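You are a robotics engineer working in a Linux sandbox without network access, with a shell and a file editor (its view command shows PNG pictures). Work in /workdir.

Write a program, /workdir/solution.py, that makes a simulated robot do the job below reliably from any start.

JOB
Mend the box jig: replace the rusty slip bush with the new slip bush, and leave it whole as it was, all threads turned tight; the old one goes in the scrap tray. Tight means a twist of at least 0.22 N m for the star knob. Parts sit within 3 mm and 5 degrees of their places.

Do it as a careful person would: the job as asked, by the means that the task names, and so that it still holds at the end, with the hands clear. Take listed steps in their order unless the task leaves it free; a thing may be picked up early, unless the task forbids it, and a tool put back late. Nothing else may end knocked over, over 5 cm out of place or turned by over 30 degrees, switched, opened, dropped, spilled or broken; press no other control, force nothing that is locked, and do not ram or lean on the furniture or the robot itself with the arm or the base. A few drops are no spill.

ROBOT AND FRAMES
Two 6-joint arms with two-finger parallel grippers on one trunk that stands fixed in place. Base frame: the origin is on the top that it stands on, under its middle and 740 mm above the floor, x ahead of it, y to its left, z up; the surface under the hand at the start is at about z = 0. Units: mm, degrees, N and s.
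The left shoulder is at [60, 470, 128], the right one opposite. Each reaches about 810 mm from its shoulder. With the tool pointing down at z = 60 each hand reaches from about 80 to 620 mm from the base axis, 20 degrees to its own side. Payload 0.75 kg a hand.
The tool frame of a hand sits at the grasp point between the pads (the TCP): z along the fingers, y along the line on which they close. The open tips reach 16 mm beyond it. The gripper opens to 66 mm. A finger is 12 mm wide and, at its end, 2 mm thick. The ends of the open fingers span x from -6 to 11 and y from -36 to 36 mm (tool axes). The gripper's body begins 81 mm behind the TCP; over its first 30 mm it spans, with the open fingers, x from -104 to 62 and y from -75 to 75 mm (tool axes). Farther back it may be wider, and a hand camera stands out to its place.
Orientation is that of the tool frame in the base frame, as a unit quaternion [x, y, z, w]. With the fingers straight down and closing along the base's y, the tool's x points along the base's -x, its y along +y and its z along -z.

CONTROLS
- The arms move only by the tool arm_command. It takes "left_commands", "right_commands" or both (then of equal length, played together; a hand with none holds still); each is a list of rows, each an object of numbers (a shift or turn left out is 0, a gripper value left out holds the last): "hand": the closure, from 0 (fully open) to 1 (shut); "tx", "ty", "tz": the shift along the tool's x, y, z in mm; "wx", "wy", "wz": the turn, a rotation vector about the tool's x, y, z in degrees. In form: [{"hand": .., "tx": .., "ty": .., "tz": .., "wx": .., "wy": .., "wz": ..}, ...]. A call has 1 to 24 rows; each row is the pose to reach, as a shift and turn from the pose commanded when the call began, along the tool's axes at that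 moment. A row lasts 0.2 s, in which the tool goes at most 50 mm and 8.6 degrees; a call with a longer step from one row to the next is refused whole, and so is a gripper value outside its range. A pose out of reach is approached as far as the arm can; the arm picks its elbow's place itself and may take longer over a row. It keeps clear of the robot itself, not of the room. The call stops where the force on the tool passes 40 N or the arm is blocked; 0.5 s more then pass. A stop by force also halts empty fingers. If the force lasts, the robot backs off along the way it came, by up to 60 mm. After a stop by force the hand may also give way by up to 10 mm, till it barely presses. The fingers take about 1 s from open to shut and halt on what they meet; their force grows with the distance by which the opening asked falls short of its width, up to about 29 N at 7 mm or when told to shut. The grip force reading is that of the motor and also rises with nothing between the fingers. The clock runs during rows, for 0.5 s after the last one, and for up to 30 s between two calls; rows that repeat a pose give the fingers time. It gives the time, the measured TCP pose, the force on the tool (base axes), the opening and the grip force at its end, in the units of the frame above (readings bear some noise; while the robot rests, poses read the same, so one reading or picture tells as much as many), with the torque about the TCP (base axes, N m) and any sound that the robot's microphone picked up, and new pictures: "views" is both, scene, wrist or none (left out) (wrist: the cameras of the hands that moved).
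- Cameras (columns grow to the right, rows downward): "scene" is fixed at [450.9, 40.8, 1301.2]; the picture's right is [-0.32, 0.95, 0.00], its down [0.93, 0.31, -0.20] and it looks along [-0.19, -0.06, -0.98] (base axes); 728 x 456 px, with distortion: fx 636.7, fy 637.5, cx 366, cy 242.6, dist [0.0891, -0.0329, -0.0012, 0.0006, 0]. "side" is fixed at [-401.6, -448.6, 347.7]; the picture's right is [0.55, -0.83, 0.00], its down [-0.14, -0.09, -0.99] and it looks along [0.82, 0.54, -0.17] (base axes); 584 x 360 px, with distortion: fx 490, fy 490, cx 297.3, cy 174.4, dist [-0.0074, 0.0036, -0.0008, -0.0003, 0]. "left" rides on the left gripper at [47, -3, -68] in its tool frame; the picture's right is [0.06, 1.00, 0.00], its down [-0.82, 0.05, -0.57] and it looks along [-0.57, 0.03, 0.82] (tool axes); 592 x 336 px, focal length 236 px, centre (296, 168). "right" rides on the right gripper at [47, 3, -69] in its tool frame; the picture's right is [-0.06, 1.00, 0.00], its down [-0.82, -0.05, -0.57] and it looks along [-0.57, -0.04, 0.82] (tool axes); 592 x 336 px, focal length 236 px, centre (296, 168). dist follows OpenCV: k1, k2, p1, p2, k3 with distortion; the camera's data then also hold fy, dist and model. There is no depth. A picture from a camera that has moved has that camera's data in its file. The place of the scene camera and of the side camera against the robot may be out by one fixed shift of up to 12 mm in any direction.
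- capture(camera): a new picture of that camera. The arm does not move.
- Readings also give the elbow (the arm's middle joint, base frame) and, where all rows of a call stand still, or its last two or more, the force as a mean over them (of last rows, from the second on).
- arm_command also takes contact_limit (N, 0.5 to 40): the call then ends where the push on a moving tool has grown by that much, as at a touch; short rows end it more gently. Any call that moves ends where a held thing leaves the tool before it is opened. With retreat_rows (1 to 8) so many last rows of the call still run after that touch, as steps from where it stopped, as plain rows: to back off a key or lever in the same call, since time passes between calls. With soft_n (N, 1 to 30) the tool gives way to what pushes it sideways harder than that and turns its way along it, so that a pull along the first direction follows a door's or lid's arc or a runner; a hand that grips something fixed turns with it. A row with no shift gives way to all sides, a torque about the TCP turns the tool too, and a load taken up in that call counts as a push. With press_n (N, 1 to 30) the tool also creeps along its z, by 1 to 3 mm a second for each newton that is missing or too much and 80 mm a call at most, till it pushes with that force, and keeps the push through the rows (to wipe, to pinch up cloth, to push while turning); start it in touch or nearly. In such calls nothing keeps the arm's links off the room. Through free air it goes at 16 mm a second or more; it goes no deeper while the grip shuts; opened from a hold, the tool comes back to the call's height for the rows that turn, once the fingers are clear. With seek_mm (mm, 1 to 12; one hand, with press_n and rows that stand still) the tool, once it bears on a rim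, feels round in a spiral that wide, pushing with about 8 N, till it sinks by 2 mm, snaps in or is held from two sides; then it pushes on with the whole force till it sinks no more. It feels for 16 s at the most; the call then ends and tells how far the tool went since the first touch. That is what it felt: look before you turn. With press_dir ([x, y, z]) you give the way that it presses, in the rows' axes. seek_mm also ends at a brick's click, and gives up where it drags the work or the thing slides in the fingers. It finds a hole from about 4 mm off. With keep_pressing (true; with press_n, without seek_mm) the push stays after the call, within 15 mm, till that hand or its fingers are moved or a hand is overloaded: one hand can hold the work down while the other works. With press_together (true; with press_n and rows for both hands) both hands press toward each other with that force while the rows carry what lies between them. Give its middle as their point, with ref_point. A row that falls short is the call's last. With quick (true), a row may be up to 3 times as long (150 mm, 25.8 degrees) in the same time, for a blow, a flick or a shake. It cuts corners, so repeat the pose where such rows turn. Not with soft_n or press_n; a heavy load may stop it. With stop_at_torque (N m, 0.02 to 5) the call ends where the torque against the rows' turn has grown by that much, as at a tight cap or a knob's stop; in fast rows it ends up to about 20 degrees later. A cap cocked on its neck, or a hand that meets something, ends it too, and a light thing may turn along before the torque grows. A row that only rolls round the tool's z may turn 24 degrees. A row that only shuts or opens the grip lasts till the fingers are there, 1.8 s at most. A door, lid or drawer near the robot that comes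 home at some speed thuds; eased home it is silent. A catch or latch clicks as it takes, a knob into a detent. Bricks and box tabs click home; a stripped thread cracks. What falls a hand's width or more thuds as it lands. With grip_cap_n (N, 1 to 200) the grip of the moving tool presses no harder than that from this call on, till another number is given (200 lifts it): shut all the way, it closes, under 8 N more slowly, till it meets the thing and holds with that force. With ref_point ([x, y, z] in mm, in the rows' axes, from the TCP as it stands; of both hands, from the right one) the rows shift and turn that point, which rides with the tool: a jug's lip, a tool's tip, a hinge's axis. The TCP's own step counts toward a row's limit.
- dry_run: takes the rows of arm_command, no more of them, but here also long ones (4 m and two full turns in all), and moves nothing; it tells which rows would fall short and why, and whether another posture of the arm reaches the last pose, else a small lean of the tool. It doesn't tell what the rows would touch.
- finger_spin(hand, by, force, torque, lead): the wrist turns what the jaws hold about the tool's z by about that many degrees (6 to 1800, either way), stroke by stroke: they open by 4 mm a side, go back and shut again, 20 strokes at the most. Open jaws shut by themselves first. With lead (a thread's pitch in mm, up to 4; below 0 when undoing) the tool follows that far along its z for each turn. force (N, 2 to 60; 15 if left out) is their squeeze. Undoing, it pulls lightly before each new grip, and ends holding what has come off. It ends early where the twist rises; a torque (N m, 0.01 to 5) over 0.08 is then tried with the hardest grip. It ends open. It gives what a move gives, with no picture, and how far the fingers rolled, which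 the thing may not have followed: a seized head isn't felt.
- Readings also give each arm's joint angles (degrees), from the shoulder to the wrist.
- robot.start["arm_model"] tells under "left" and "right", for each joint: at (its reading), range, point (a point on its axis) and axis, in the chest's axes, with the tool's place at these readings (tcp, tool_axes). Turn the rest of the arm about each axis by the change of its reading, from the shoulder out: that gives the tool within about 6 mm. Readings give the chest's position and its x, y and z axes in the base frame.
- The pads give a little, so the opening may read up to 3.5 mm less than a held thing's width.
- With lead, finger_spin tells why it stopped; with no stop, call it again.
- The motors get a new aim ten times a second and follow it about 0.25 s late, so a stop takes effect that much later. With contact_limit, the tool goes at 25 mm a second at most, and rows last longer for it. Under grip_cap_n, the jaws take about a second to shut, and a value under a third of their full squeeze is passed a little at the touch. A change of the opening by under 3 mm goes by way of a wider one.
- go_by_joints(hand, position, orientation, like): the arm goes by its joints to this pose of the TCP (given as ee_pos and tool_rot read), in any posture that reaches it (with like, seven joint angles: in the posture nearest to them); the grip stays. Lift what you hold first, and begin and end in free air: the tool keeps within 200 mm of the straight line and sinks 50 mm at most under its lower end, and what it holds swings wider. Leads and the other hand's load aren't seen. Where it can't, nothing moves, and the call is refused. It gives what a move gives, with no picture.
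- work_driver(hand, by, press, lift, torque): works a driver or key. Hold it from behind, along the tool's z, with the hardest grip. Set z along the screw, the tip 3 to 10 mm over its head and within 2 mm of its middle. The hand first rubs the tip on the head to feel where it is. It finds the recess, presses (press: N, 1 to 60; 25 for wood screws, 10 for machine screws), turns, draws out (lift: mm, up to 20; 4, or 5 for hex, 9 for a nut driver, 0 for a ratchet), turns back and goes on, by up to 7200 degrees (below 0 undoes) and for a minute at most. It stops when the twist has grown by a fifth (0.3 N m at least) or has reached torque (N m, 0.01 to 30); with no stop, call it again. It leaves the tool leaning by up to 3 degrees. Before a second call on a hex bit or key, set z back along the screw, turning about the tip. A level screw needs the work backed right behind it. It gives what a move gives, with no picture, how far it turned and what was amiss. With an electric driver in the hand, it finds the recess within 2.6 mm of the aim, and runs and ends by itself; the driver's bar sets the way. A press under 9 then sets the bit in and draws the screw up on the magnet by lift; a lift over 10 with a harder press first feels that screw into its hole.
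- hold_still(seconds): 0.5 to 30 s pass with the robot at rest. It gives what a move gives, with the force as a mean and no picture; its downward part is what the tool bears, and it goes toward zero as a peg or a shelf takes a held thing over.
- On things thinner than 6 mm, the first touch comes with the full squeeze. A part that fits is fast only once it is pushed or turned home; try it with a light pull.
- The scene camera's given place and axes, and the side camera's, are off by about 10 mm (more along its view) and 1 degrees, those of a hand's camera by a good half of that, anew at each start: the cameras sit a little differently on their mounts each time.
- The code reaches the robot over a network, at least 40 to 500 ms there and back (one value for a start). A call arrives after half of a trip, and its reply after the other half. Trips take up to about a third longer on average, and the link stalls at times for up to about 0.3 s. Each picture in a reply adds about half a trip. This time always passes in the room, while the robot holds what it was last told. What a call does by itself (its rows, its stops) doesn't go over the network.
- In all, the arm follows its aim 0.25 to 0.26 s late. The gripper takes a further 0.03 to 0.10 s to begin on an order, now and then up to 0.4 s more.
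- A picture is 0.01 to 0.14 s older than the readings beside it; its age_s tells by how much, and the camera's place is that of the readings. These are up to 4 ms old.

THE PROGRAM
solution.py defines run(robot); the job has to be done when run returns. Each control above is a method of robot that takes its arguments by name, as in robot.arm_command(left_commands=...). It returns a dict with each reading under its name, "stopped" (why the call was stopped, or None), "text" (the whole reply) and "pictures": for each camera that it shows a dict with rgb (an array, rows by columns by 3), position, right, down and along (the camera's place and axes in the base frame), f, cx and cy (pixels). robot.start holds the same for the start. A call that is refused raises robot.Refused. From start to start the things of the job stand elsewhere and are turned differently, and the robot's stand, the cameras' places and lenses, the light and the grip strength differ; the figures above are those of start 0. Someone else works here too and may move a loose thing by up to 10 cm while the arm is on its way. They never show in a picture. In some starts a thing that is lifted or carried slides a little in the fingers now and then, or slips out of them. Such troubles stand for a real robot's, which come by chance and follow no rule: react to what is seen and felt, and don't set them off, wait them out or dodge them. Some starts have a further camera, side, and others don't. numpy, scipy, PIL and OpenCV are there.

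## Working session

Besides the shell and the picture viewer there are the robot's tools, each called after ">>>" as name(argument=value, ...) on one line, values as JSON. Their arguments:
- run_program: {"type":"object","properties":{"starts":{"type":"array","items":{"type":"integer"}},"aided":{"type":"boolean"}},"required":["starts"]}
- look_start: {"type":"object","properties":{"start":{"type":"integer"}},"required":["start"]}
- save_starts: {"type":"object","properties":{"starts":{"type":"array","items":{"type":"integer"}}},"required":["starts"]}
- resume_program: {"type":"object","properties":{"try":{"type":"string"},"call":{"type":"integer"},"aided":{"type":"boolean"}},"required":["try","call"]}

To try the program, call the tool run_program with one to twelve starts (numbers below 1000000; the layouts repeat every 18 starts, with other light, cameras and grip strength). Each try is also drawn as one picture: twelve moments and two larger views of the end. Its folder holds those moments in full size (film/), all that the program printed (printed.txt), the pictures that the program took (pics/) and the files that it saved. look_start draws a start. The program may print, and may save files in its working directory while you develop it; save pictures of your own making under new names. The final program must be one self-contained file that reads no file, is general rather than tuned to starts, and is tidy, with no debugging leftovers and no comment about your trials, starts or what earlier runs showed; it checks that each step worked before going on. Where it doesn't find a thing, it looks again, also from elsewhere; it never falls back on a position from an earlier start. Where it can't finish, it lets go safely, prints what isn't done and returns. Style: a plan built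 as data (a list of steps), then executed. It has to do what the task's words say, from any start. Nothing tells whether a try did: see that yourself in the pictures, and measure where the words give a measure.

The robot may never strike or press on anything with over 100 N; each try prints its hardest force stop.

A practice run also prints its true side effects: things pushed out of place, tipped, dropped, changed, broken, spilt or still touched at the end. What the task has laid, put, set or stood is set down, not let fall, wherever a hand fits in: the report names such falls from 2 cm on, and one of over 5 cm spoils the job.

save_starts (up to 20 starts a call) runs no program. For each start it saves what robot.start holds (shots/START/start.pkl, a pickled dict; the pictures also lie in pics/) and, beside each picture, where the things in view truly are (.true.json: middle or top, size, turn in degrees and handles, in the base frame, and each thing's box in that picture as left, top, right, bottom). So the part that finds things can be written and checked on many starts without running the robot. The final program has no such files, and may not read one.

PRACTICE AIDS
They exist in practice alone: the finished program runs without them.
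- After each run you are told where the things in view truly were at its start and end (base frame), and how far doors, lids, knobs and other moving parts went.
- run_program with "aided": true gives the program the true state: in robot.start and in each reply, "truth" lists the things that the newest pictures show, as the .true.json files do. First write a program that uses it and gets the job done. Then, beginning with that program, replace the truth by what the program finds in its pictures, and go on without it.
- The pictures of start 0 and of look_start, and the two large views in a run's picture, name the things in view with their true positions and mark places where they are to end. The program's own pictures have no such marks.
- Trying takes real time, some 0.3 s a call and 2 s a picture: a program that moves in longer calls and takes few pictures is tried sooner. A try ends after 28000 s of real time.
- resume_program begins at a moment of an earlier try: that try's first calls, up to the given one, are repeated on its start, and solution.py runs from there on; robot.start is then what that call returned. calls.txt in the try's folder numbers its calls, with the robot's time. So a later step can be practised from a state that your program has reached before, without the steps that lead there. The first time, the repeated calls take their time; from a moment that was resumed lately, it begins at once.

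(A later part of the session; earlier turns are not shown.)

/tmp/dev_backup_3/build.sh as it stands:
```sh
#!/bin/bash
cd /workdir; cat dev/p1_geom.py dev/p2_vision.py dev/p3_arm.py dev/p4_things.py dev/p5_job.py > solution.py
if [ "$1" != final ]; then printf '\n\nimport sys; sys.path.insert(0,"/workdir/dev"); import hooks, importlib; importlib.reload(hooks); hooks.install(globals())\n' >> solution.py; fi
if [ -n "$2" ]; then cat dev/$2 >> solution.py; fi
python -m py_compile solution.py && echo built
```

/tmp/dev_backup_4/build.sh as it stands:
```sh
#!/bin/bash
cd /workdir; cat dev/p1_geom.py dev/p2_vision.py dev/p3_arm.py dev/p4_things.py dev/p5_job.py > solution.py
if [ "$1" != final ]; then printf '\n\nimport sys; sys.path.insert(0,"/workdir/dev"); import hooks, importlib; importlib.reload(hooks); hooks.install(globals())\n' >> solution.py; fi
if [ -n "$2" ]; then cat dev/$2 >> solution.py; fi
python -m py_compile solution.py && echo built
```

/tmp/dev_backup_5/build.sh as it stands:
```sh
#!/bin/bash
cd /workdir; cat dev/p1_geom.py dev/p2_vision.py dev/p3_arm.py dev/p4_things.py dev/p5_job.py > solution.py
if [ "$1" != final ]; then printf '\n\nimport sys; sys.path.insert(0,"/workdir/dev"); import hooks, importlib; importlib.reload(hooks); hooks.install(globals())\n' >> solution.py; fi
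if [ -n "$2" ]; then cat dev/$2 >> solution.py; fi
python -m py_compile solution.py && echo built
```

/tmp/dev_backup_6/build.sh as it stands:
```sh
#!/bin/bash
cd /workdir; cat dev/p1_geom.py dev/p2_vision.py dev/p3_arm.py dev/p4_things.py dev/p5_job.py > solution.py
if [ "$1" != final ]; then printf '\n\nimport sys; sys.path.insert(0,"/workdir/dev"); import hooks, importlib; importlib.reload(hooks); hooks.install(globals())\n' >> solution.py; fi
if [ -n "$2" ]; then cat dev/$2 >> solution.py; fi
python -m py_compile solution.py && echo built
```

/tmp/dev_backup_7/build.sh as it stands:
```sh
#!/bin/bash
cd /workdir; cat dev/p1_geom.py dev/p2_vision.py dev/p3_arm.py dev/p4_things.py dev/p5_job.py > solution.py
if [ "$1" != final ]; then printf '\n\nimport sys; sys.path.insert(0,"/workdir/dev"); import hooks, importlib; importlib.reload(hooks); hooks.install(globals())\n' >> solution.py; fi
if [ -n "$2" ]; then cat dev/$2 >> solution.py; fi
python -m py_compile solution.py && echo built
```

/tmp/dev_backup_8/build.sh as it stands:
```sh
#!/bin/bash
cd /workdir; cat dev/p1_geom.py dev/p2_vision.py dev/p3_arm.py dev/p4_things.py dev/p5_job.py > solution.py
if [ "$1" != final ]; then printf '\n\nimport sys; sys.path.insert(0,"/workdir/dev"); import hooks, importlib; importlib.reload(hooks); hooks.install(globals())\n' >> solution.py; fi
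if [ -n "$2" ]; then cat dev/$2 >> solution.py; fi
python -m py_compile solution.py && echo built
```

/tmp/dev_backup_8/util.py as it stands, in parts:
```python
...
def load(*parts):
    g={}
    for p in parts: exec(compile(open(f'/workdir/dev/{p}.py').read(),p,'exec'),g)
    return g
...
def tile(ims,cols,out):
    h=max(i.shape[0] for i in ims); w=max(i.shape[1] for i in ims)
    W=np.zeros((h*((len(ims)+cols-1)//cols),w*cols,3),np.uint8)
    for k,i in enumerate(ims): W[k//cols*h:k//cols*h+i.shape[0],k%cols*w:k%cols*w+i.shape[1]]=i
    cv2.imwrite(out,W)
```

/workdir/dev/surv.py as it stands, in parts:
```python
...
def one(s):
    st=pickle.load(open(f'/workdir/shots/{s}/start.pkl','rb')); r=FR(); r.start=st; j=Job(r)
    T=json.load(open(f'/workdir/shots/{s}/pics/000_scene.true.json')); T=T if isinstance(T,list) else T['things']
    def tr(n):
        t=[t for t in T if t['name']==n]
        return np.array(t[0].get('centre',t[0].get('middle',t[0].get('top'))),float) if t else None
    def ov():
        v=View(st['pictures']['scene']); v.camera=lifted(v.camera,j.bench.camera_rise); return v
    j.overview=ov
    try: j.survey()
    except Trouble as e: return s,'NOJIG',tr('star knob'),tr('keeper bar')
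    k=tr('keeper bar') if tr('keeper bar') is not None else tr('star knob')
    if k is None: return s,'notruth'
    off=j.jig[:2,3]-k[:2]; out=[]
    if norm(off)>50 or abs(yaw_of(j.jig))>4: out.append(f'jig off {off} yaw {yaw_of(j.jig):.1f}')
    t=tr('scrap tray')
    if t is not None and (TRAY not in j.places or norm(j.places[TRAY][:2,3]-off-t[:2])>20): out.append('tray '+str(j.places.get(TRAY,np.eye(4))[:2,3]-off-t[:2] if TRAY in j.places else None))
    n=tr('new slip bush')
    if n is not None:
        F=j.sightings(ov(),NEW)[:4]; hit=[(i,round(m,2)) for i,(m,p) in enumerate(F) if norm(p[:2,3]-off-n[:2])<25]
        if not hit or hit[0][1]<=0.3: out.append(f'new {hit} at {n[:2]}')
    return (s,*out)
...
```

View /tmp/m.png

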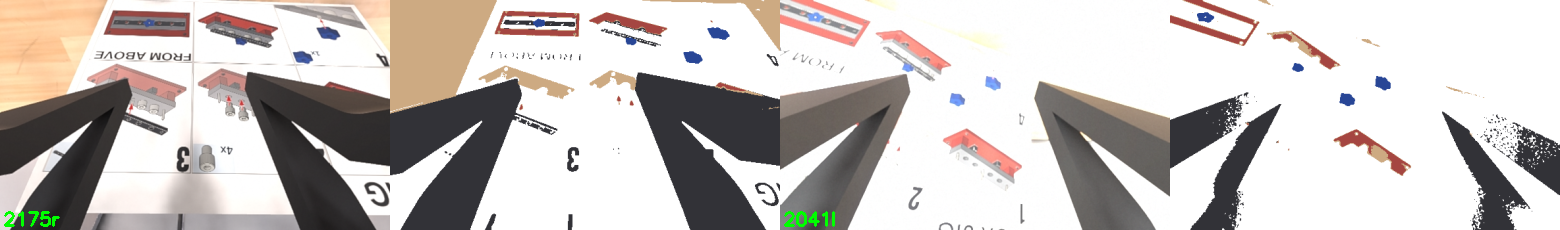

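```bash
cd /workdir/dev; python - <<'E'
from util import *
ims=[]
for s,n in [(2004,'new slip bush'),(2010,'new slip bush'),(2021,'new slip bush'),(2076,'new slip bush'),(2120,'new slip bush'),(2127,'new slip bush'),(2136,'new slip bush')]+[(s,'scrap tray') for s in (2033,2034,2039,2046,2051,2102,2105,2106,2141,2156)]:
    im=cv2.imread(f'/workdir/shots/{s}/pics/000_scene.png'); T=json.load(open(f'/workdir/shots/{s}/pics/000_scene.true.json'))['things']
    b=[t for t in T if t['name']==n and 'box' in t]
    if not b: print(s,'no box'); continue
    b=b[0]['box']; cx,cy=(b[0]+b[2])//2,(b[1]+b[3])//2; h=35 if 'new' in n else 70
    im=cv2.copyMakeBorder(im,80,80,80,80,0); z=cv2.resize(im[cy+80-h:cy+80+h,cx+80-h:cx+80+h],(220,220),interpolation=cv2.INTER_CUBIC); cv2.putText(z,str(s),(3,15),0,0.5,(0,255,0),2); ims.append(z)
tile(ims,6,'/tmp/m.png')
E
```

```text
(no output)
```

View /tmp/m.png

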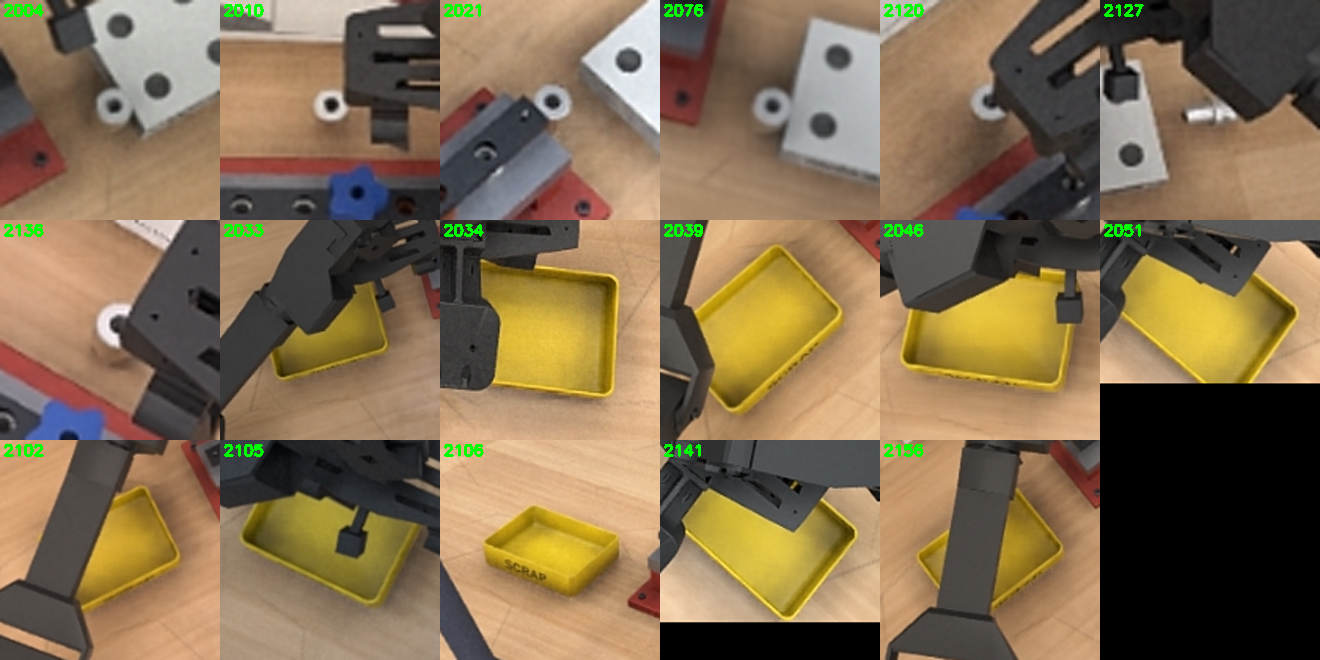

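```bash
cd /workdir/dev; ./build.sh final; md5sum ../solution.py; awk 'length>120' ../solution.py | wc -l
```

```text
built
dd2a7991904a6ea58390cac6bda51a29  ../solution.py
0
```

>>> run_program(starts=[2004,2076,2021,2106,3006,3007,3008,3009,3010,3011,3012,3013])

```text
start 2004: the program ran to its end; ended at 524 s after 244 calls; force stops 0; side effects: none; picture: runs/047_start2004/film.png
truly, at the start (base frame, mm): slip bush middle [322.0, 102.0, 62.0], turned -90.0 degrees; slip bush middle [322.0, 62.0, 62.0], turned -90.0 degrees; new slip bush middle [278.0, -141.0, 18.0], turned -56.0 degrees; slip bush middle [322.0, -42.0, 62.0], turned -90.0 degrees; keeper bar middle [322.0, 30.0, 85.0], turned -90.0 degrees; star knob middle [322.0, 30.0, 102.0], turned -90.0 degrees; rusty slip bush middle [322.0, -2.0, 62.0], turned -90.0 degrees; scrap tray top [292.0, 300.0, 4.0], turned -90.0 degrees; scrap tray middle [292.0, 300.0, 18.0], turned -90.0 degrees; leaflet middle [569.0, 12.0, 133.0], turned -92.0 degrees
truly, at the end (base frame, mm): slip bush middle [322.0, 102.0, 62.0], turned -90.0 degrees; slip bush middle [322.0, 62.0, 62.0], turned -90.0 degrees; new slip bush middle [322.0, -2.0, 62.0], turned 136.0 degrees; slip bush middle [322.0, -42.0, 62.0], turned -90.0 degrees; keeper bar middle [322.0, 30.0, 85.0], turned -90.0 degrees; star knob middle [322.0, 30.0, 102.0], turned 179.0 degrees; rusty slip bush middle [293.0, 299.0, 22.0], turned -59.0 degrees; scrap tray top [292.0, 300.0, 4.0], turned -90.0 degrees; dust cap middle [304.0, 685.0, 9.0], turned 0.0 degrees; dust cap middle [366.0, 685.0, 9.0], turned 0.0 degrees; dust cap middle [242.0, 685.0, 9.0], turned 0.0 degrees; scrap tray middle [292.0, 300.0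, 18.0], turned -90.0 degrees; dust cap middle [428.0, 685.0, 9.0], turned 0.0 degrees; cream clamp block middle [257.0, 794.0, 8.0], turned -90.0 degrees; cream clamp block middle [423.0, 794.0, 8.0], turned -90.0 degrees; brown clamp block middle [257.0, 848.0, 12.0], turned -90.0 degrees
The jig is mended.

start 2076: the program ran to its end; ended at 550 s after 270 calls; force stops 0; side effects: none; picture: runs/047_start2076/film.png
truly, at the start (base frame, mm): slip bush middle [322.0, 102.0, 62.0], turned -90.0 degrees; slip bush middle [322.0, 62.0, 62.0], turned -90.0 degrees; new slip bush middle [278.0, -141.0, 18.0], turned -56.0 degrees; slip bush middle [322.0, -42.0, 62.0], turned -90.0 degrees; keeper bar middle [322.0, 30.0, 85.0], turned -90.0 degrees; star knob middle [322.0, 30.0, 102.0], turned -90.0 degrees; rusty slip bush middle [322.0, -2.0, 62.0], turned -90.0 degrees; scrap tray top [292.0, 300.0, 4.0], turned -90.0 degrees; scrap tray middle [292.0, 300.0, 18.0], turned -90.0 degrees; leaflet middle [569.0, 12.0, 133.0], turned -92.0 degrees
truly, at the end (base frame, mm): slip bush middle [322.0, 102.0, 62.0], turned -90.0 degrees; slip bush middle [322.0, 62.0, 62.0], turned -90.0 degrees; new slip bush middle [322.0, -2.0, 62.0], turned -41.0 degrees; slip bush middle [322.0, -42.0, 62.0], turned -90.0 degrees; keeper bar middle [322.0, 30.0, 85.0], turned -90.0 degrees; star knob middle [322.0, 30.0, 102.0], turned 109.0 degrees; rusty slip bush middle [293.0, 300.0, 22.0], turned -59.0 degrees; scrap tray top [292.0, 300.0, 4.0], turned -90.0 degrees; dust cap middle [304.0, 685.0, 9.0], turned 0.0 degrees; scrap tray middle [292.0, 300.0, 18.0], turned -90.0 degrees; dust cap middle [366.0, 685.0, 9.0], turned 0.0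 degrees; dust cap middle [242.0, 685.0, 9.0], turned 0.0 degrees; dust cap middle [428.0, 685.0, 9.0], turned 0.0 degrees; cream clamp block middle [257.0, 794.0, 8.0], turned -90.0 degrees; cream clamp block middle [423.0, 794.0, 8.0], turned -90.0 degrees; brown clamp block middle [257.0, 848.0, 12.0], turned -90.0 degrees
The jig is mended.

start 2021: the program ran to its end; ended at 573 s after 254 calls; force stops 0; side effects: none; picture: runs/047_start2021/film.png
truly, at the start (base frame, mm): slip bush middle [272.0, 2.0, 62.0], turned -90.0 degrees; slip bush middle [272.0, -38.0, 62.0], turned -90.0 degrees; new slip bush middle [285.0, -215.0, 18.0], turned 98.0 degrees; slip bush middle [272.0, -142.0, 62.0], turned -90.0 degrees; keeper bar middle [272.0, -70.0, 85.0], turned -90.0 degrees; star knob middle [272.0, -70.0, 102.0], turned -90.0 degrees; rusty slip bush middle [272.0, -102.0, 62.0], turned -90.0 degrees; scrap tray top [242.0, 200.0, 4.0], turned -90.0 degrees; scrap tray middle [242.0, 200.0, 18.0], turned -90.0 degrees; leaflet middle [526.0, -80.0, 133.0], turned -91.0 degrees
truly, at the end (base frame, mm): slip bush middle [272.0, 2.0, 62.0], turned -90.0 degrees; slip bush middle [272.0, -38.0, 62.0], turned -90.0 degrees; new slip bush middle [272.0, -102.0, 62.0], turned 120.0 degrees; slip bush middle [272.0, -142.0, 62.0], turned -90.0 degrees; keeper bar middle [272.0, -69.0, 85.0], turned -90.0 degrees; star knob middle [272.0, -70.0, 102.0], turned 177.0 degrees; rusty slip bush middle [242.0, 204.0, 22.0], turned -149.0 degrees; scrap tray top [242.0, 200.0, 4.0], turned -90.0 degrees; dust cap middle [316.0, 585.0, 9.0], turned 0.0 degrees; dust cap middle [378.0, 585.0, 9.0], turned 0.0 degrees; dust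 cap middle [254.0, 585.0, 9.0], turned 0.0 degrees; cream clamp block middle [373.0, 694.0, 8.0], turned -90.0 degrees; cream clamp block middle [207.0, 694.0, 8.0], turned -90.0 degrees; brown clamp block middle [373.0, 748.0, 12.0], turned -90.0 degrees; brown clamp block middle [207.0, 748.0, 12.0], turned -90.0 degrees; black clamp block middle [373.0, 802.0, 9.0], turned -90.0 degrees
The jig is mended.

start 2106: the program ran to its end; ended at 525 s after 251 calls; force stops 0; side effects: none; picture: runs/047_start2106/film.png
truly, at the start (base frame, mm): slip bush middle [322.0, -48.0, 62.0], turned -90.0 degrees; slip bush middle [322.0, -88.0, 62.0], turned -90.0 degrees; new slip bush middle [251.0, -80.0, 18.0], turned -9.0 degrees; slip bush middle [322.0, -192.0, 62.0], turned -90.0 degrees; keeper bar middle [322.0, -120.0, 85.0], turned -90.0 degrees; star knob middle [322.0, -120.0, 102.0], turned -90.0 degrees; rusty slip bush middle [322.0, -152.0, 62.0], turned -90.0 degrees; scrap tray top [292.0, 150.0, 4.0], turned -90.0 degrees; leaflet middle [515.0, -175.0, 133.0], turned -104.0 degrees; scrap tray middle [292.0, 150.0, 18.0], turned -90.0 degrees
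truly, at the end (base frame, mm): slip bush middle [322.0, -48.0, 62.0], turned -90.0 degrees; slip bush middle [322.0, -88.0, 62.0], turned -90.0 degrees; new slip bush middle [322.0, -152.0, 62.0], turned 29.0 degrees; slip bush middle [322.0, -192.0, 62.0], turned -90.0 degrees; keeper bar middle [322.0, -120.0, 85.0], turned -90.0 degrees; star knob middle [322.0, -120.0, 102.0], turned -177.0 degrees; rusty slip bush middle [291.0, 120.0, 22.0], turned -45.0 degrees; scrap tray top [292.0, 150.0, 4.0], turned -90.0 degrees; dust cap middle [366.0, 535.0, 9.0], turned 0.0 degrees; dust cap middle [428.0, 535.0, 9.0], turned 0.0 degrees; dust cap middle [242.0, 535.0, 9.0], turned 0.0 degrees; cream clamp block middle [423.0, 644.0, 8.0], turned -90.0 degrees; cream clamp block middle [257.0, 644.0, 8.0], turned -90.0 degrees; brown clamp block middle [423.0, 698.0, 12.0], turned -90.0 degrees; brown clamp block middle [257.0, 698.0, 12.0], turned -90.0 degrees; black clamp block middle [423.0, 752.0, 9.0], turned -90.0 degrees
The jig is mended.

start 3006: the program ran to its end; ended at 518 s after 234 calls; force stops 0; side effects: none; picture: runs/047_start3006/film.png
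truly, at the start (base frame, mm): slip bush middle [322.0, -48.0, 62.0], turned -90.0 degrees; slip bush middle [322.0, -88.0, 62.0], turned -90.0 degrees; new slip bush middle [251.0, -80.0, 18.0], turned -9.0 degrees; slip bush middle [322.0, -192.0, 62.0], turned -90.0 degrees; keeper bar middle [322.0, -120.0, 85.0], turned -90.0 degrees; star knob middle [322.0, -120.0, 102.0], turned -90.0 degrees; rusty slip bush middle [322.0, -152.0, 62.0], turned -90.0 degrees; scrap tray top [292.0, 150.0, 4.0], turned -90.0 degrees; scrap tray middle [292.0, 150.0, 18.0], turned -90.0 degrees; leaflet middle [515.0, -175.0, 133.0], turned -104.0 degrees
truly, at the end (base frame, mm): slip bush middle [322.0, -48.0, 62.0], turned -90.0 degrees; slip bush middle [322.0, -88.0, 62.0], turned -90.0 degrees; new slip bush middle [322.0, -152.0, 62.0], turned 28.0 degrees; slip bush middle [322.0, -192.0, 62.0], turned -90.0 degrees; keeper bar middle [322.0, -119.0, 85.0], turned -90.0 degrees; star knob middle [322.0, -120.0, 102.0], turned 176.0 degrees; rusty slip bush middle [292.0, 181.0, 22.0], turned -105.0 degrees; scrap tray top [292.0, 151.0, 4.0], turned -90.0 degrees; dust cap middle [304.0, 535.0, 9.0], turned 0.0 degrees; dust cap middle [366.0, 535.0, 9.0], turned 0.0 degrees; dust cap middle [242.0, 535.0, 9.0], turned 0.0 degrees; cream clamp block middle [257.0, 644.0, 8.0], turned -90.0 degrees; cream clamp block middle [423.0, 644.0, 8.0], turned -90.0 degrees; brown clamp block middle [257.0, 698.0, 12.0], turned -90.0 degrees; brown clamp block middle [423.0, 698.0, 12.0], turned -90.0 degrees; black clamp block middle [257.0, 752.0, 9.0], turned -90.0 degrees
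The jig is mended.

start 3007: the program ran to its end; ended at 512 s after 243 calls; force stops 0; side effects: none; picture: runs/047_start3007/film.png
truly, at the start (base frame, mm): slip bush middle [222.0, 102.0, 62.0], turned -90.0 degrees; slip bush middle [222.0, 62.0, 62.0], turned -90.0 degrees; new slip bush middle [148.0, -261.0, 18.0], turned 105.0 degrees; slip bush middle [222.0, -42.0, 62.0], turned -90.0 degrees; keeper bar middle [222.0, 30.0, 85.0], turned -90.0 degrees; star knob middle [222.0, 30.0, 102.0], turned -90.0 degrees; rusty slip bush middle [222.0, -2.0, 62.0], turned -90.0 degrees; scrap tray top [192.0, 300.0, 4.0], turned -90.0 degrees; leaflet middle [450.0, -80.0, 133.0], turned -98.0 degrees; scrap tray middle [192.0, 300.0, 18.0], turned -90.0 degrees
truly, at the end (base frame, mm): slip bush middle [222.0, 102.0, 62.0], turned -90.0 degrees; slip bush middle [222.0, 62.0, 62.0], turned -90.0 degrees; new slip bush middle [222.0, -2.0, 62.0], turned 112.0 degrees; slip bush middle [222.0, -42.0, 62.0], turned -90.0 degrees; keeper bar middle [221.0, 30.0, 85.0], turned -90.0 degrees; star knob middle [222.0, 30.0, 102.0], turned 177.0 degrees; rusty slip bush middle [193.0, 298.0, 22.0], turned -75.0 degrees; scrap tray top [192.0, 300.0, 4.0], turned -90.0 degrees; dust cap middle [328.0, 685.0, 9.0], turned 0.0 degrees; dust cap middle [266.0, 685.0, 9.0], turned 0.0 degrees; dust cap middle [204.0, 685.0, 9.0], turned 0.0 degrees; scrap tray middle [192.0, 300.0, 18.0], turned -90.0 degrees; dust cap middle [142.0, 685.0, 9.0], turned 0.0 degrees; cream clamp block middle [323.0, 794.0, 8.0], turned -90.0 degrees; cream clamp block middle [157.0, 794.0, 8.0], turned -90.0 degrees; brown clamp block middle [323.0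, 848.0, 12.0], turned -90.0 degrees
The jig is mended.

start 3008: the program ran to its end; ended at 515 s after 240 calls; force stops 0; side effects: none; picture: runs/047_start3008/film.png
truly, at the start (base frame, mm): slip bush middle [222.0, 2.0, 62.0], turned -90.0 degrees; slip bush middle [222.0, -38.0, 62.0], turned -90.0 degrees; new slip bush middle [215.0, -360.0, 18.0], turned 78.0 degrees; slip bush middle [222.0, -142.0, 62.0], turned -90.0 degrees; keeper bar middle [222.0, -70.0, 85.0], turned -90.0 degrees; star knob middle [222.0, -70.0, 102.0], turned -90.0 degrees; rusty slip bush middle [222.0, -102.0, 62.0], turned -90.0 degrees; scrap tray top [192.0, 200.0, 4.0], turned -90.0 degrees; leaflet middle [433.0, -165.0, 133.0], turned -75.0 degrees; scrap tray middle [192.0, 200.0, 18.0], turned -90.0 degrees
truly, at the end (base frame, mm): slip bush middle [222.0, 2.0, 62.0], turned -90.0 degrees; slip bush middle [222.0, -38.0, 62.0], turned -90.0 degrees; new slip bush middle [222.0, -102.0, 62.0], turned 56.0 degrees; slip bush middle [222.0, -142.0, 62.0], turned -90.0 degrees; keeper bar middle [223.0, -70.0, 85.0], turned -90.0 degrees; star knob middle [222.0, -70.0, 102.0], turned 163.0 degrees; rusty slip bush middle [192.0, 234.0, 22.0], turned -104.0 degrees; scrap tray top [192.0, 200.0, 4.0], turned -90.0 degrees; dust cap middle [328.0, 585.0, 9.0], turned 0.0 degrees; dust cap middle [266.0, 585.0, 9.0], turned 0.0 degrees; dust cap middle [204.0, 585.0, 9.0], turned 0.0 degrees; cream clamp block middle [323.0, 694.0, 8.0], turned -90.0 degrees; dust cap middle [142.0, 585.0, 9.0], turned 0.0 degrees; cream clamp block middle [157.0, 694.0, 8.0], turned -90.0 degrees; leaflet middle [433.0, -165.0, 133.0], turned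 -75.0 degrees; brown clamp block middle [157.0, 748.0, 12.0], turned -90.0 degrees
The jig is mended.

start 3009: the program ran to its end; ended at 565 s after 289 calls; force stops 0; side effects: none; picture: runs/047_start3009/film.png
truly, at the start (base frame, mm): slip bush middle [322.0, -48.0, 62.0], turned -90.0 degrees; slip bush middle [322.0, -88.0, 62.0], turned -90.0 degrees; new slip bush middle [303.0, -440.0, 12.0], turned 1.0 degrees; slip bush middle [322.0, -192.0, 62.0], turned -90.0 degrees; keeper bar middle [322.0, -120.0, 85.0], turned -90.0 degrees; star knob middle [322.0, -120.0, 102.0], turned -90.0 degrees; rusty slip bush middle [322.0, -152.0, 62.0], turned -90.0 degrees; scrap tray top [292.0, 150.0, 4.0], turned -90.0 degrees; scrap tray middle [292.0, 150.0, 18.0], turned -90.0 degrees; leaflet middle [514.0, -20.0, 133.0], turned -84.0 degrees
truly, at the end (base frame, mm): slip bush middle [322.0, -48.0, 62.0], turned -90.0 degrees; slip bush middle [322.0, -88.0, 62.0], turned -90.0 degrees; new slip bush middle [322.0, -152.0, 62.0], turned 5.0 degrees; slip bush middle [322.0, -192.0, 62.0], turned -90.0 degrees; keeper bar middle [322.0, -120.0, 85.0], turned -90.0 degrees; star knob middle [322.0, -120.0, 102.0], turned 177.0 degrees; rusty slip bush middle [292.0, 149.0, 22.0], turned -135.0 degrees; scrap tray top [292.0, 150.0, 4.0], turned -90.0 degrees; dust cap middle [304.0, 535.0, 9.0], turned 0.0 degrees; dust cap middle [366.0, 535.0, 9.0], turned 0.0 degrees; dust cap middle [242.0, 535.0, 9.0], turned 0.0 degrees; dust cap middle [428.0, 535.0, 9.0], turned 0.0 degrees; cream clamp block middle [257.0, 644.0, 8.0], turned -90.0 degrees; cream clamp block middle [423.0, 644.0, 8.0], turned -90.0 degrees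; brown clamp block middle [257.0, 698.0, 12.0], turned -90.0 degrees; brown clamp block middle [423.0, 698.0, 12.0], turned -90.0 degrees
Trying to set the keeper bar aside: the keeper bar has slipped out of the fingers.
The jig is mended.

start 3010: the program ran to its end; ended at 799 s after 323 calls; force stops 0; side effects: none; picture: runs/047_start3010/film.png
truly, at the start (base frame, mm): slip bush middle [322.0, 52.0, 62.0], turned -90.0 degrees; slip bush middle [322.0, 12.0, 62.0], turned -90.0 degrees; new slip bush middle [212.0, -228.0, 18.0], turned 19.0 degrees; slip bush middle [322.0, -92.0, 62.0], turned -90.0 degrees; keeper bar middle [322.0, -20.0, 85.0], turned -90.0 degrees; star knob middle [322.0, -20.0, 102.0], turned -90.0 degrees; rusty slip bush middle [322.0, -52.0, 62.0], turned -90.0 degrees; scrap tray top [292.0, 250.0, 4.0], turned -90.0 degrees; leaflet middle [535.0, 26.0, 133.0], turned -75.0 degrees; scrap tray middle [292.0, 250.0, 18.0], turned -90.0 degrees
truly, at the end (base frame, mm): slip bush middle [322.0, 52.0, 62.0], turned -90.0 degrees; slip bush middle [322.0, 12.0, 62.0], turned -90.0 degrees; new slip bush middle [322.0, -52.0, 62.0], turned -27.0 degrees; slip bush middle [322.0, -92.0, 62.0], turned -90.0 degrees; keeper bar middle [321.0, -20.0, 85.0], turned -90.0 degrees; star knob middle [322.0, -20.0, 102.0], turned 143.0 degrees; rusty slip bush middle [294.0, 247.0, 22.0], turned -61.0 degrees; scrap tray top [292.0, 250.0, 4.0], turned -90.0 degrees; dust cap middle [304.0, 635.0, 9.0], turned 0.0 degrees; dust cap middle [366.0, 635.0, 9.0], turned 0.0 degrees; dust cap middle [242.0, 635.0, 9.0], turned 0.0 degrees; dust cap middle [428.0, 635.0, 9.0], turned 0.0 degrees; scrap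 tray middle [292.0, 250.0, 18.0], turned -90.0 degrees; cream clamp block middle [257.0, 744.0, 8.0], turned -90.0 degrees; cream clamp block middle [423.0, 744.0, 8.0], turned -90.0 degrees; brown clamp block middle [257.0, 798.0, 12.0], turned -90.0 degrees
Trying to fit the new bush: the new slip bush has slipped out of the fingers.
Trying to fit the new bush: the new slip bush has slipped out of the fingers.
The jig is mended.

start 3011: the program ran to its end; ended at 963 s after 338 calls; force stops 0; side effects: none; picture: runs/047_start3011/film.png
truly, at the start (base frame, mm): slip bush middle [272.0, 2.0, 62.0], turned -90.0 degrees; slip bush middle [272.0, -38.0, 62.0], turned -90.0 degrees; new slip bush middle [285.0, -215.0, 18.0], turned 98.0 degrees; slip bush middle [272.0, -142.0, 62.0], turned -90.0 degrees; keeper bar middle [272.0, -70.0, 85.0], turned -90.0 degrees; star knob middle [272.0, -70.0, 102.0], turned -90.0 degrees; rusty slip bush middle [272.0, -102.0, 62.0], turned -90.0 degrees; scrap tray top [242.0, 200.0, 4.0], turned -90.0 degrees; scrap tray middle [242.0, 200.0, 18.0], turned -90.0 degrees; leaflet middle [526.0, -80.0, 133.0], turned -91.0 degrees
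truly, at the end (base frame, mm): slip bush middle [272.0, 2.0, 62.0], turned -90.0 degrees; slip bush middle [272.0, -38.0, 62.0], turned -90.0 degrees; new slip bush middle [404.0, -403.0, 12.0], turned 39.0 degrees; slip bush middle [272.0, -142.0, 62.0], turned -90.0 degrees; keeper bar middle [130.0, -201.0, 5.0], turned -69.0 degrees; star knob middle [149.0, -107.0, 12.0], turned 73.0 degrees; rusty slip bush middle [242.0, 199.0, 22.0], turned -133.0 degrees; scrap tray top [242.0, 201.0, 4.0], turned -90.0 degrees; dust cap middle [378.0, 585.0, 9.0], turned 0.0 degrees; cream clamp block middle [373.0, 694.0, 8.0], turned -90.0 degrees; brown clamp block middle [373.0, 748.0, 12.0], turned -90.0 degrees; black clamp block middle [373.0, 802.0, 9.0], turned -90.0 degrees; scrap tray middle [242.0, 201.0, 18.0], turned -90.0 degrees
Trying to fit the new bush: the new slip bush has slipped out of the fingers.
Trying to fit the new bush: the right hand has met something on its way.
Trying to fit the new bush: the new slip bush could not be taken up.
Trying to fit the new bush: the new slip bush could not be taken up.
Trying to fit the new bush: the new slip bush could not be taken up.
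Trying to fit the new bush: the new slip bush could not be taken up.
Not done: fit the new bush; put the keeper bar back; start the star knob on its thread; turn the star knob tight; take the hands clear.

start 3012: the program ran to its end; ended at 562 s after 246 calls; force stops 0; side effects: none; picture: runs/047_start3012/film.png
truly, at the start (base frame, mm): slip bush middle [322.0, 102.0, 62.0], turned -90.0 degrees; slip bush middle [322.0, 62.0, 62.0], turned -90.0 degrees; new slip bush middle [278.0, -141.0, 18.0], turned -56.0 degrees; slip bush middle [322.0, -42.0, 62.0], turned -90.0 degrees; keeper bar middle [322.0, 30.0, 85.0], turned -90.0 degrees; star knob middle [322.0, 30.0, 102.0], turned -90.0 degrees; rusty slip bush middle [322.0, -2.0, 62.0], turned -90.0 degrees; scrap tray top [292.0, 300.0, 4.0], turned -90.0 degrees; scrap tray middle [292.0, 300.0, 18.0], turned -90.0 degrees; leaflet middle [569.0, 12.0, 133.0], turned -92.0 degrees
truly, at the end (base frame, mm): slip bush middle [322.0, 102.0, 62.0], turned -90.0 degrees; slip bush middle [322.0, 62.0, 62.0], turned -90.0 degrees; new slip bush middle [322.0, -2.0, 62.0], turned -45.0 degrees; slip bush middle [322.0, -42.0, 62.0], turned -90.0 degrees; keeper bar middle [323.0, 29.0, 85.0], turned -90.0 degrees; star knob middle [322.0, 30.0, 102.0], turned 105.0 degrees; rusty slip bush middle [294.0, 307.0, 22.0], turned -59.0 degrees; scrap tray top [292.0, 300.0, 4.0], turned -90.0 degrees; scrap tray middle [292.0, 300.0, 18.0], turned -90.0 degrees; cream clamp block middle [257.0, 794.0, 8.0], turned -90.0 degrees; cream clamp block middle [423.0, 794.0, 8.0], turned -90.0 degrees; brown clamp block middle [257.0, 848.0, 12.0], turned -90.0 degrees
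The jig is mended.

start 3013: the program ran to its end; ended at 480 s after 234 calls; force stops 0; side effects: none; picture: runs/047_start3013/film.png
truly, at the start (base frame, mm): slip bush middle [222.0, 2.0, 62.0], turned -90.0 degrees; slip bush middle [222.0, -38.0, 62.0], turned -90.0 degrees; new slip bush middle [153.0, -177.0, 18.0], turned -126.0 degrees; slip bush middle [222.0, -142.0, 62.0], turned -90.0 degrees; keeper bar middle [222.0, -70.0, 85.0], turned -90.0 degrees; star knob middle [222.0, -70.0, 102.0], turned -90.0 degrees; rusty slip bush middle [222.0, -102.0, 62.0], turned -90.0 degrees; scrap tray top [192.0, 200.0, 4.0], turned -90.0 degrees; leaflet middle [440.0, -29.0, 133.0], turned -106.0 degrees; scrap tray middle [192.0, 200.0, 18.0], turned -90.0 degrees
truly, at the end (base frame, mm): slip bush middle [222.0, 2.0, 62.0], turned -90.0 degrees; slip bush middle [222.0, -38.0, 62.0], turned -90.0 degrees; new slip bush middle [222.0, -102.0, 62.0], turned -148.0 degrees; slip bush middle [222.0, -142.0, 62.0], turned -90.0 degrees; keeper bar middle [221.0, -71.0, 85.0], turned -90.0 degrees; star knob middle [222.0, -70.0, 102.0], turned 179.0 degrees; rusty slip bush middle [194.0, 175.0, 22.0], turned -132.0 degrees; scrap tray top [193.0, 202.0, 4.0], turned -90.0 degrees; dust cap middle [328.0, 585.0, 9.0], turned 0.0 degrees; dust cap middle [266.0, 585.0, 9.0], turned 0.0 degrees; dust cap middle [204.0, 585.0, 9.0], turned 0.0 degrees; cream clamp block middle [323.0, 694.0, 8.0], turned -90.0 degrees; dust cap middle [142.0, 585.0, 9.0], turned 0.0 degrees; brown clamp block middle [323.0, 748.0, 12.0], turned -90.0 degrees; brown clamp block middle [157.0, 748.0, 12.0], turned -90.0 degrees; black clamp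 block middle [323.0, 802.0, 9.0], turned -90.0 degrees
The jig is mended.
```

View /workdir/runs/047_start3011/film.png

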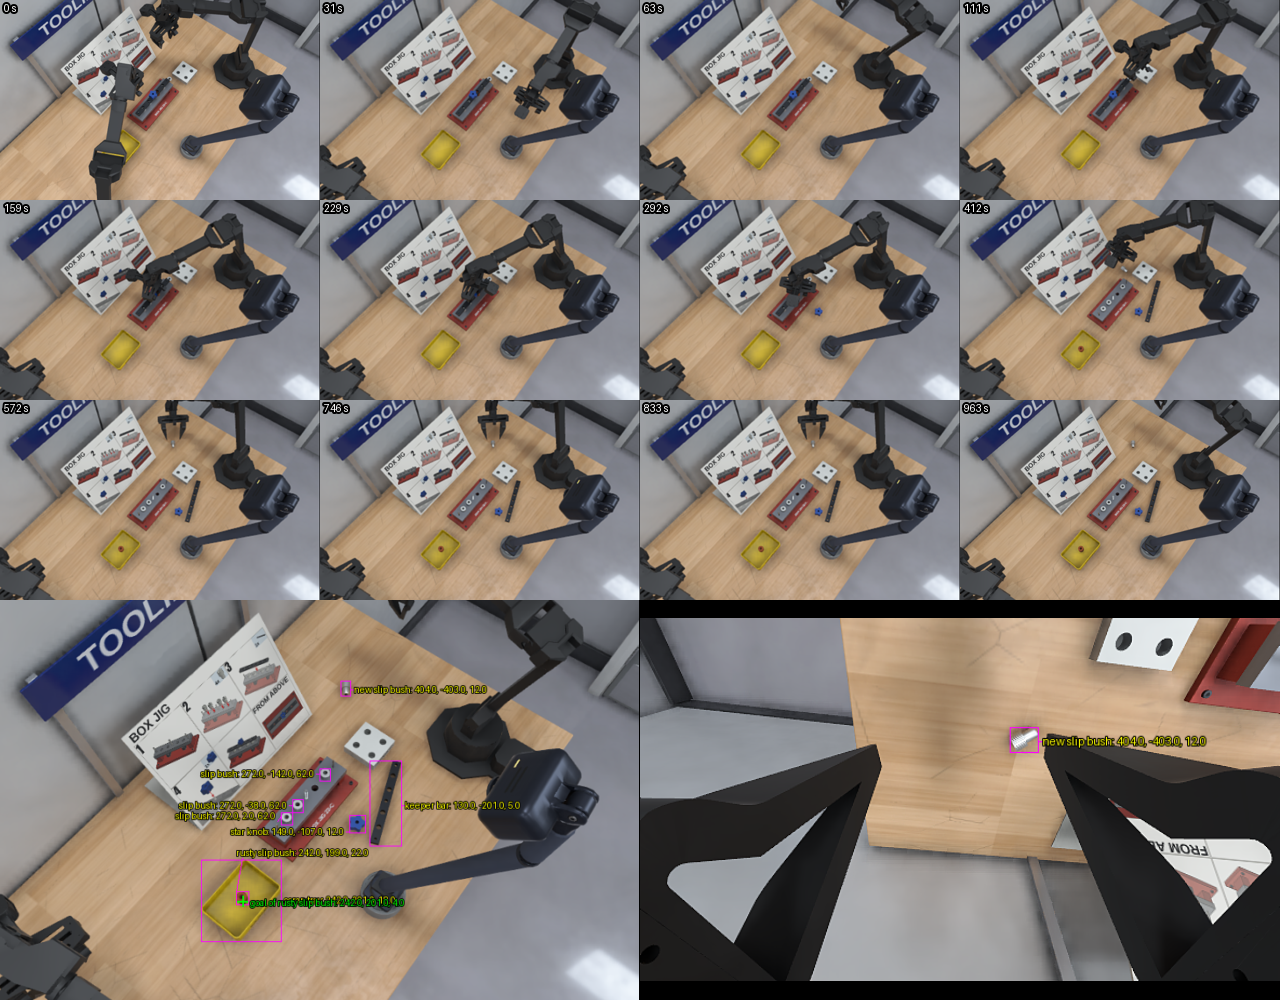

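```bash
cd /workdir; ls runs/047_start3011/pics/*.png | xargs -n1 basename | tr '\n' ' ' | tail -c 900; echo; tail -5 runs/047_start3011/calls.txt; cat dev/hooks.py; cat dev/brief.sh dev/after.sh
```

```text
png 088_right.png 097_right.png 105_right.png 112_right.png 122_right.png 128_right.png 131_right.png 137_right.png 142_right.png 146_right.png 148_right.png 155_right.png 158_right.png 162_right.png 167_right.png 173_right.png 174_right.png 176_right.png 184_right.png 185_right.png 190_right.png 193_right.png 197_right.png 205_right.png 208_right.png 213_right.png 216_right.png 220_right.png 223_right.png 229_right.png 234_right.png 237_right.png 244_right.png 249_right.png 253_right.png 258_right.png 262_right.png 267_right.png 271_right.png 275_right.png 282_right.png 286_right.png 291_right.png 295_right.png 300_right.png 304_right.png 308_right.png 313_right.png 319_right.png 324_right.png 328_right.png 332_right.png 337_right.png 341_right.png 345_right.png 350_right.png 356_right.png 360_right.png 365_right.png 369_right.png 373_right.png 377_right.png 382_right.png 386_right.png 
334 954.9 s arm_command
335 955.2 s capture
336 956.9 s arm_command
337 958.7 s arm_command
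338 962.6 s arm_command
"""dev only: logging wrappers"""
import sys, time, pickle, functools, traceback
import numpy as np
np.set_printoptions(precision=2, suppress=True, linewidth=220)
T0=time.time()
def install(g):
    Job,Arm,Link,View=g['Job'],g['Arm'],g['Link'],g['View']
    out=open('dbg.txt','w',buffering=1); S=dict(depth=0,job=None,truth={},calls=0,pics=[])
    def P(*a): print('  '*S['depth']+' '.join(str(x) for x in a),file=out)
    g['DBG']=P
    def short(x):
        if isinstance(x,np.ndarray) and x.shape==(4,4):
            j=S['job'].jig if S['job'] is not None and S['job'].jig is not None else np.eye(4)
            f=g['inverse'](j)@x
            if f[2,2]<-0.3 and abs(np.linalg.det(f[:3,:3])-1)<1e-3: f=f@g['turn'](g['Y'],180); t='v'
            else: t=''
            return t+str(np.r_[f[:3,3],g['yaw_of'](f),g['angle_between'](f[:3,2],g['Z'])].round(1))
        if hasattr(x,'name'): return x.name
        if hasattr(x,'side'): return x.side
        if isinstance(x,(list,tuple)): return '('+','.join(short(y) for y in x[:4])+('..' if len(x)>4 else '')+')'
        if isinstance(x,(float,np.floating)): return f'{x:.2f}'
        if isinstance(x,(View,)) or callable(x): return '_'
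        if isinstance(x,np.ndarray) and x.size>12: return 'arr'
        return str(x)
    def wrap(cls,name,after=None,pre=True):
        f=getattr(cls,name)
        @functools.wraps(f)
        def w(self,*a,**k):
            if cls is Job: S['job']=self
            head=f"{name} {' '.join(short(x) for x in a)} {' '.join(f'{n}={short(v)}' for n,v in k.items())}"
            if pre: P(head); S['depth']+=1
            try: r=f(self,*a,**k)
            except Exception as e:
                if pre: S['depth']-=1
                P('!!',name,repr(e)); raise
            if pre: S['depth']-=1
            if after: P(('=> ' if pre else head+' => ')+after(self,r,*a))
            return r
        setattr(cls,name,w)
    def tru(t):
        v=S['truth'].get(t.name)
        return '' if v is None else f' TRUE {v}'
    def armst(a):
        L=a.link.last
        return f"#{S['calls']} {a.side[0]} {short(a.tool)} op {a.opening} F{L[a.side+'_wrist_force']} Tz {L[a.side+'_torque'][2]}"+(f" STOP {L['stopped']}" if L.get('stopped') else '')
    for n in 'nudge lower withdraw stand_over survey undo_knob set_aside find_rusty scrap fit start_knob tighten finish recover fetch lift_out let_go set_down put_in carry_over find overview travel fell_back'.split():
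        if hasattr(Job,n): wrap(Job,n)
    wrap(Job,'pick',lambda s,r,*a:str(r)); wrap(Job,'grip_knob',lambda s,r,*a:short(r))
    wrap(Job,'choose',lambda s,r,*a:'None' if r is None else f'{r.merit:.1f} {r.arm.side} tool '+short(r.place@r.grip),pre=False)
    wrap(Job,'sight',lambda s,r,t,*a:f"{r} {short(s.places.get(t))}{tru(t)}")
    wrap(Job,'see_grip',lambda s,r,*a:'held '+str(g['untwist'](g['inverse'](s.hold.grip)@g['turn'](g['Y'],180)))+' at '+short(s.arm.tool@g['inverse'](s.hold.grip))+tru(s.hold.part))
    for n in('move','roll','seek','set_fingers'): wrap(Arm,n,lambda s,r,*a:armst(s),pre=False)
    wrap(Arm,'find_mount',lambda s,r:str(r),pre=False)
    lp=Arm.learn_pose
    def learn(self,T,sp): P('learn',g['gap'](T,self.tool),S.get('fit'),'sd',np.sqrt(np.diag(sp))); lp(self,T,sp)
    Arm.learn_pose=learn
    lo=View.locate
    def loc(self,*a,**k):
        r=lo(self,*a,**k); S['fit']=(round(float(r.support),2),r.count)
        if sys._getframe(1).f_code.co_name in('see_grip',) or (sys._getframe(1).f_code.co_name=='look' and r.support<=0.66 and r.count>40): P('fit',sys._getframe(1).f_code.co_name,S['fit'])
        return r
    View.locate=loc
    se=g['search']
    def search(view,thing,*a,**k):
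        r=se(view,thing,*a,**k); P('search',thing.name,short(r[:2])); return r
    g['search']=search
    tk=g['track']
    def track(view,thing,last):
        r=tk(view,thing,last); P('track',thing.name,short(r)); return r
    g['track']=track
    ro=g['route']
    def route(*a):
        t=time.process_time(); r=ro(*a); t=time.process_time()-t
        if t>2: P(f'SLOW route {t:.1f}')
        return r
    g['route']=route
    lk=Arm.look
    def look(self):
        v=lk(self); j=S['job']
        S['pics'].append(dict(tag=f"#{S['calls']}",pic=self.link.last['pictures'][self.side],camera=v.camera,hidden=v.hidden.copy(),mount=self.mount,opening=self.opening,truth=self.link.last.get('truth'),J=j.jig,hold=None if not j.hold else (j.hold.part.name,j.hold.grip),places={t.name:p for t,p in j.places.items()},seated=[t.name for t in j.seated],hole=j.hole))
        P(f"pic {len(S['pics'])-1} #{S['calls']}"); return v
    Arm.look=look
    ca=Link.call
    def call(self,name,**k):
        S['calls']+=1; r=ca(self,name,**k)
        for t in r.get('truth') or []:
            if 'centre' in t:
                if t['name']=='star knob' and 'K' not in S: S['K']=np.array(t['centre'])*(1,1,0)
                S['truth'][t['name']]=((np.array(t['centre'])-S.get('K',0)).tolist(),t['yaw'],t['tilt'])
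        j=S['job']
        if j is not None and j.hold and name!='capture' and 'K' in S:
            t=[t for t in r.get('truth') or [] if t['name']==j.hold.part.name and 'centre' in t]
            if t:
                c=g['carry'](g['inverse'](g['inverse'](j.jig)@j.hold.arm.tool),np.array(t[0]['centre'])-S['K']); key=j.hold.part.name
                tl=t[0]['tilt']; o=S.get('inhand')
                if o and o[0]==key and o[3]==S['calls']-1-S.get('ncap',0) and (np.linalg.norm(c-o[1])>2.5) and np.linalg.norm(j.hold.arm.tool[:3,3]-o[4])<60: P('SLIDE?',key,o[1],'->',c,'tilt',o[2],'->',tl)
                S['inhand']=(key,c,tl,S['calls'],j.hold.arm.tool[:3,3]); S['ncap']=0
        elif name=='capture': S['ncap']=S.get('ncap',0)+1
        for t in r.get('truth') or []:
            if 'centre' in t and t['name'] in ('new slip bush','rusty slip bush','keeper bar','star knob','scrap tray') and 'K' in S:
                o=S.setdefault('seen',{}).get(t['name']); c=np.array(t['centre'])-S['K']; S['seen'][t['name']]=c
                if o is not None and np.linalg.norm(c-o)>4 and not (j and j.hold and j.hold.part.name==t['name']): P('MOVED',t['name'],o,'->',c,'tilt',t['tilt'],'call',S['calls'])
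        extra=[l for l in r.get('text','').split('\n') if l and not l.startswith(('left_','right_','chest','clock','truth','fingers rolled'))]
        extra=[l for l in extra if 'joints allow a turn' not in l and 'stops so far' not in l]
        if extra and name!='capture': P('TEXT',' | '.join(extra)[:300])
        if S['calls']-S.get('base',0)>S.get('limit',700): raise RuntimeError('too many calls')
        return r
    Link.call=call
    for i,st in enumerate(g['PLAN']): g['PLAN'][i]=st._replace(skill=getattr(Job,st.skill.__name__))
    things={t.name:t for t in (g[n] for n in 'OLD NEW BAR KNOB TRAY JIG'.split())}
    import copy, os
    def dump(j,name):
        d={k:v for k,v in j.__dict__.items() if k not in('link','arms','arm','bench','places','seated','hold')}
        st=dict(calls=S['calls'],K=S.get('K'),plain=d,arms=[{k:v for k,v in a.__dict__.items() if k!='link'} for a in j.arms],arm=j.arms.index(j.arm),bench=j.bench.__dict__,places={t.name:p for t,p in j.places.items()},seated=[t.name for t in j.seated],hold=None if not j.hold else (j.hold.part.name,j.hold.grip),start={k:j.link.last[k] for k in('arm_model','chest position')})
        pickle.dump(st,open(f'state_{name}_{S["calls"]}.pkl','wb')); P(f'STATE {name} after call {S["calls"]} real {time.time()-T0:.0f} cpu {time.process_time():.0f} clock {j.link.last["clock"]}')
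    def restore(robot,path):
        st=pickle.load(open(path,'rb')); robot.start.update(st['start']); j=Job0(robot)
        j.__dict__.update(st['plain'])
        for a,d in zip(j.arms,st['arms']): a.__dict__.update(d)
        j.arm=j.arms[st['arm']]; j.bench.__dict__.update(st['bench'])
        j.places={things[n]:p for n,p in st['places'].items()}; j.seated={things[n] for n in st['seated']}
        j.hold=None if not st['hold'] else g['Hold'](j.arm,things[st['hold'][0]],st['hold'][1])
        S['calls']=S['base']=st['calls']; S['job']=j
        if st['K'] is not None: S['K']=st['K']
        return j
    Job0=Job; g['restore']=restore; g['dump']=dump; g['S']=S; g['short']=short; g['armst']=armst
    def snap(i,f):
        def w(j,*a): dump(j,str(i)); S['step']=i; return f(j,*a)
        return w
    for i,st in enumerate(g['PLAN']): g['PLAN'][i]=st._replace(skill=snap(i,st.skill))
    run0=g['run']
    def run(robot):
        if 'experiment' in g: return g['experiment'](robot)
        if 'RESUME' in g:
            path,first=g['RESUME']; g['Job']=lambda r:restore(r,path); del g['PLAN'][:first]
        run0(robot)
    def run2(robot):
        pr=print
        def both(*a,**k): pr(*a,**k); P('PRINT',*a)
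        g['print']=both
        try: run(robot)
        except Exception: P(traceback.format_exc()); raise
        finally: pickle.dump(S['pics'],open('log.pkl','wb'))
    g['run']=run2
#!/bin/bash
for d in "$@"; do echo "== $d"; grep -E "STATE|DROP|LANDED|SLIDE|MOVED|PRINT|!!|seek |TEXT|Traceback|Error|pick .*=> False|^ *=> False|^ *find " $d/dbg.txt | grep -v "torque grew\|TEXT the .* tool went" | sed 's/^ *//' | cut -c1-170; done
#!/bin/bash
# after.sh DIR N LINES: the log after the Nth drop, without plain moves
awk -v n=$2 '/DROP/{c++} c>=n' $1/dbg.txt | grep -vE "^ *(travel|learn|fit look|set_fingers [1-9]|pic |stand_over|let_go|see_grip|fit see|overview|recover|=> True$|!! )" | grep -vE "^ *move .*pace=(35|25|10) " | sed -E 's/^ *//; s/ +/ /g; s/\[ /[/g' | head -$3 | cut -c1-${4:-190}
```

```bash
cd /workdir/dev; ./build.sh dev; python - <<'E'
from util import *
fs=sorted(glob.glob('/workdir/runs/047_start3011/pics/*_right.png'))
fs=[f for f in fs if 184<=int(os.path.basename(f)[:3])<=275]
ims=[]
for f in fs:
    im=cv2.imread(f)[0:230,130:460].copy(); cv2.putText(im,os.path.basename(f)[:3],(3,15),0,0.5,(0,255,0),2); ims.append(im)
tile(ims,5,'/tmp/m.png')
E
```

```text
built
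```

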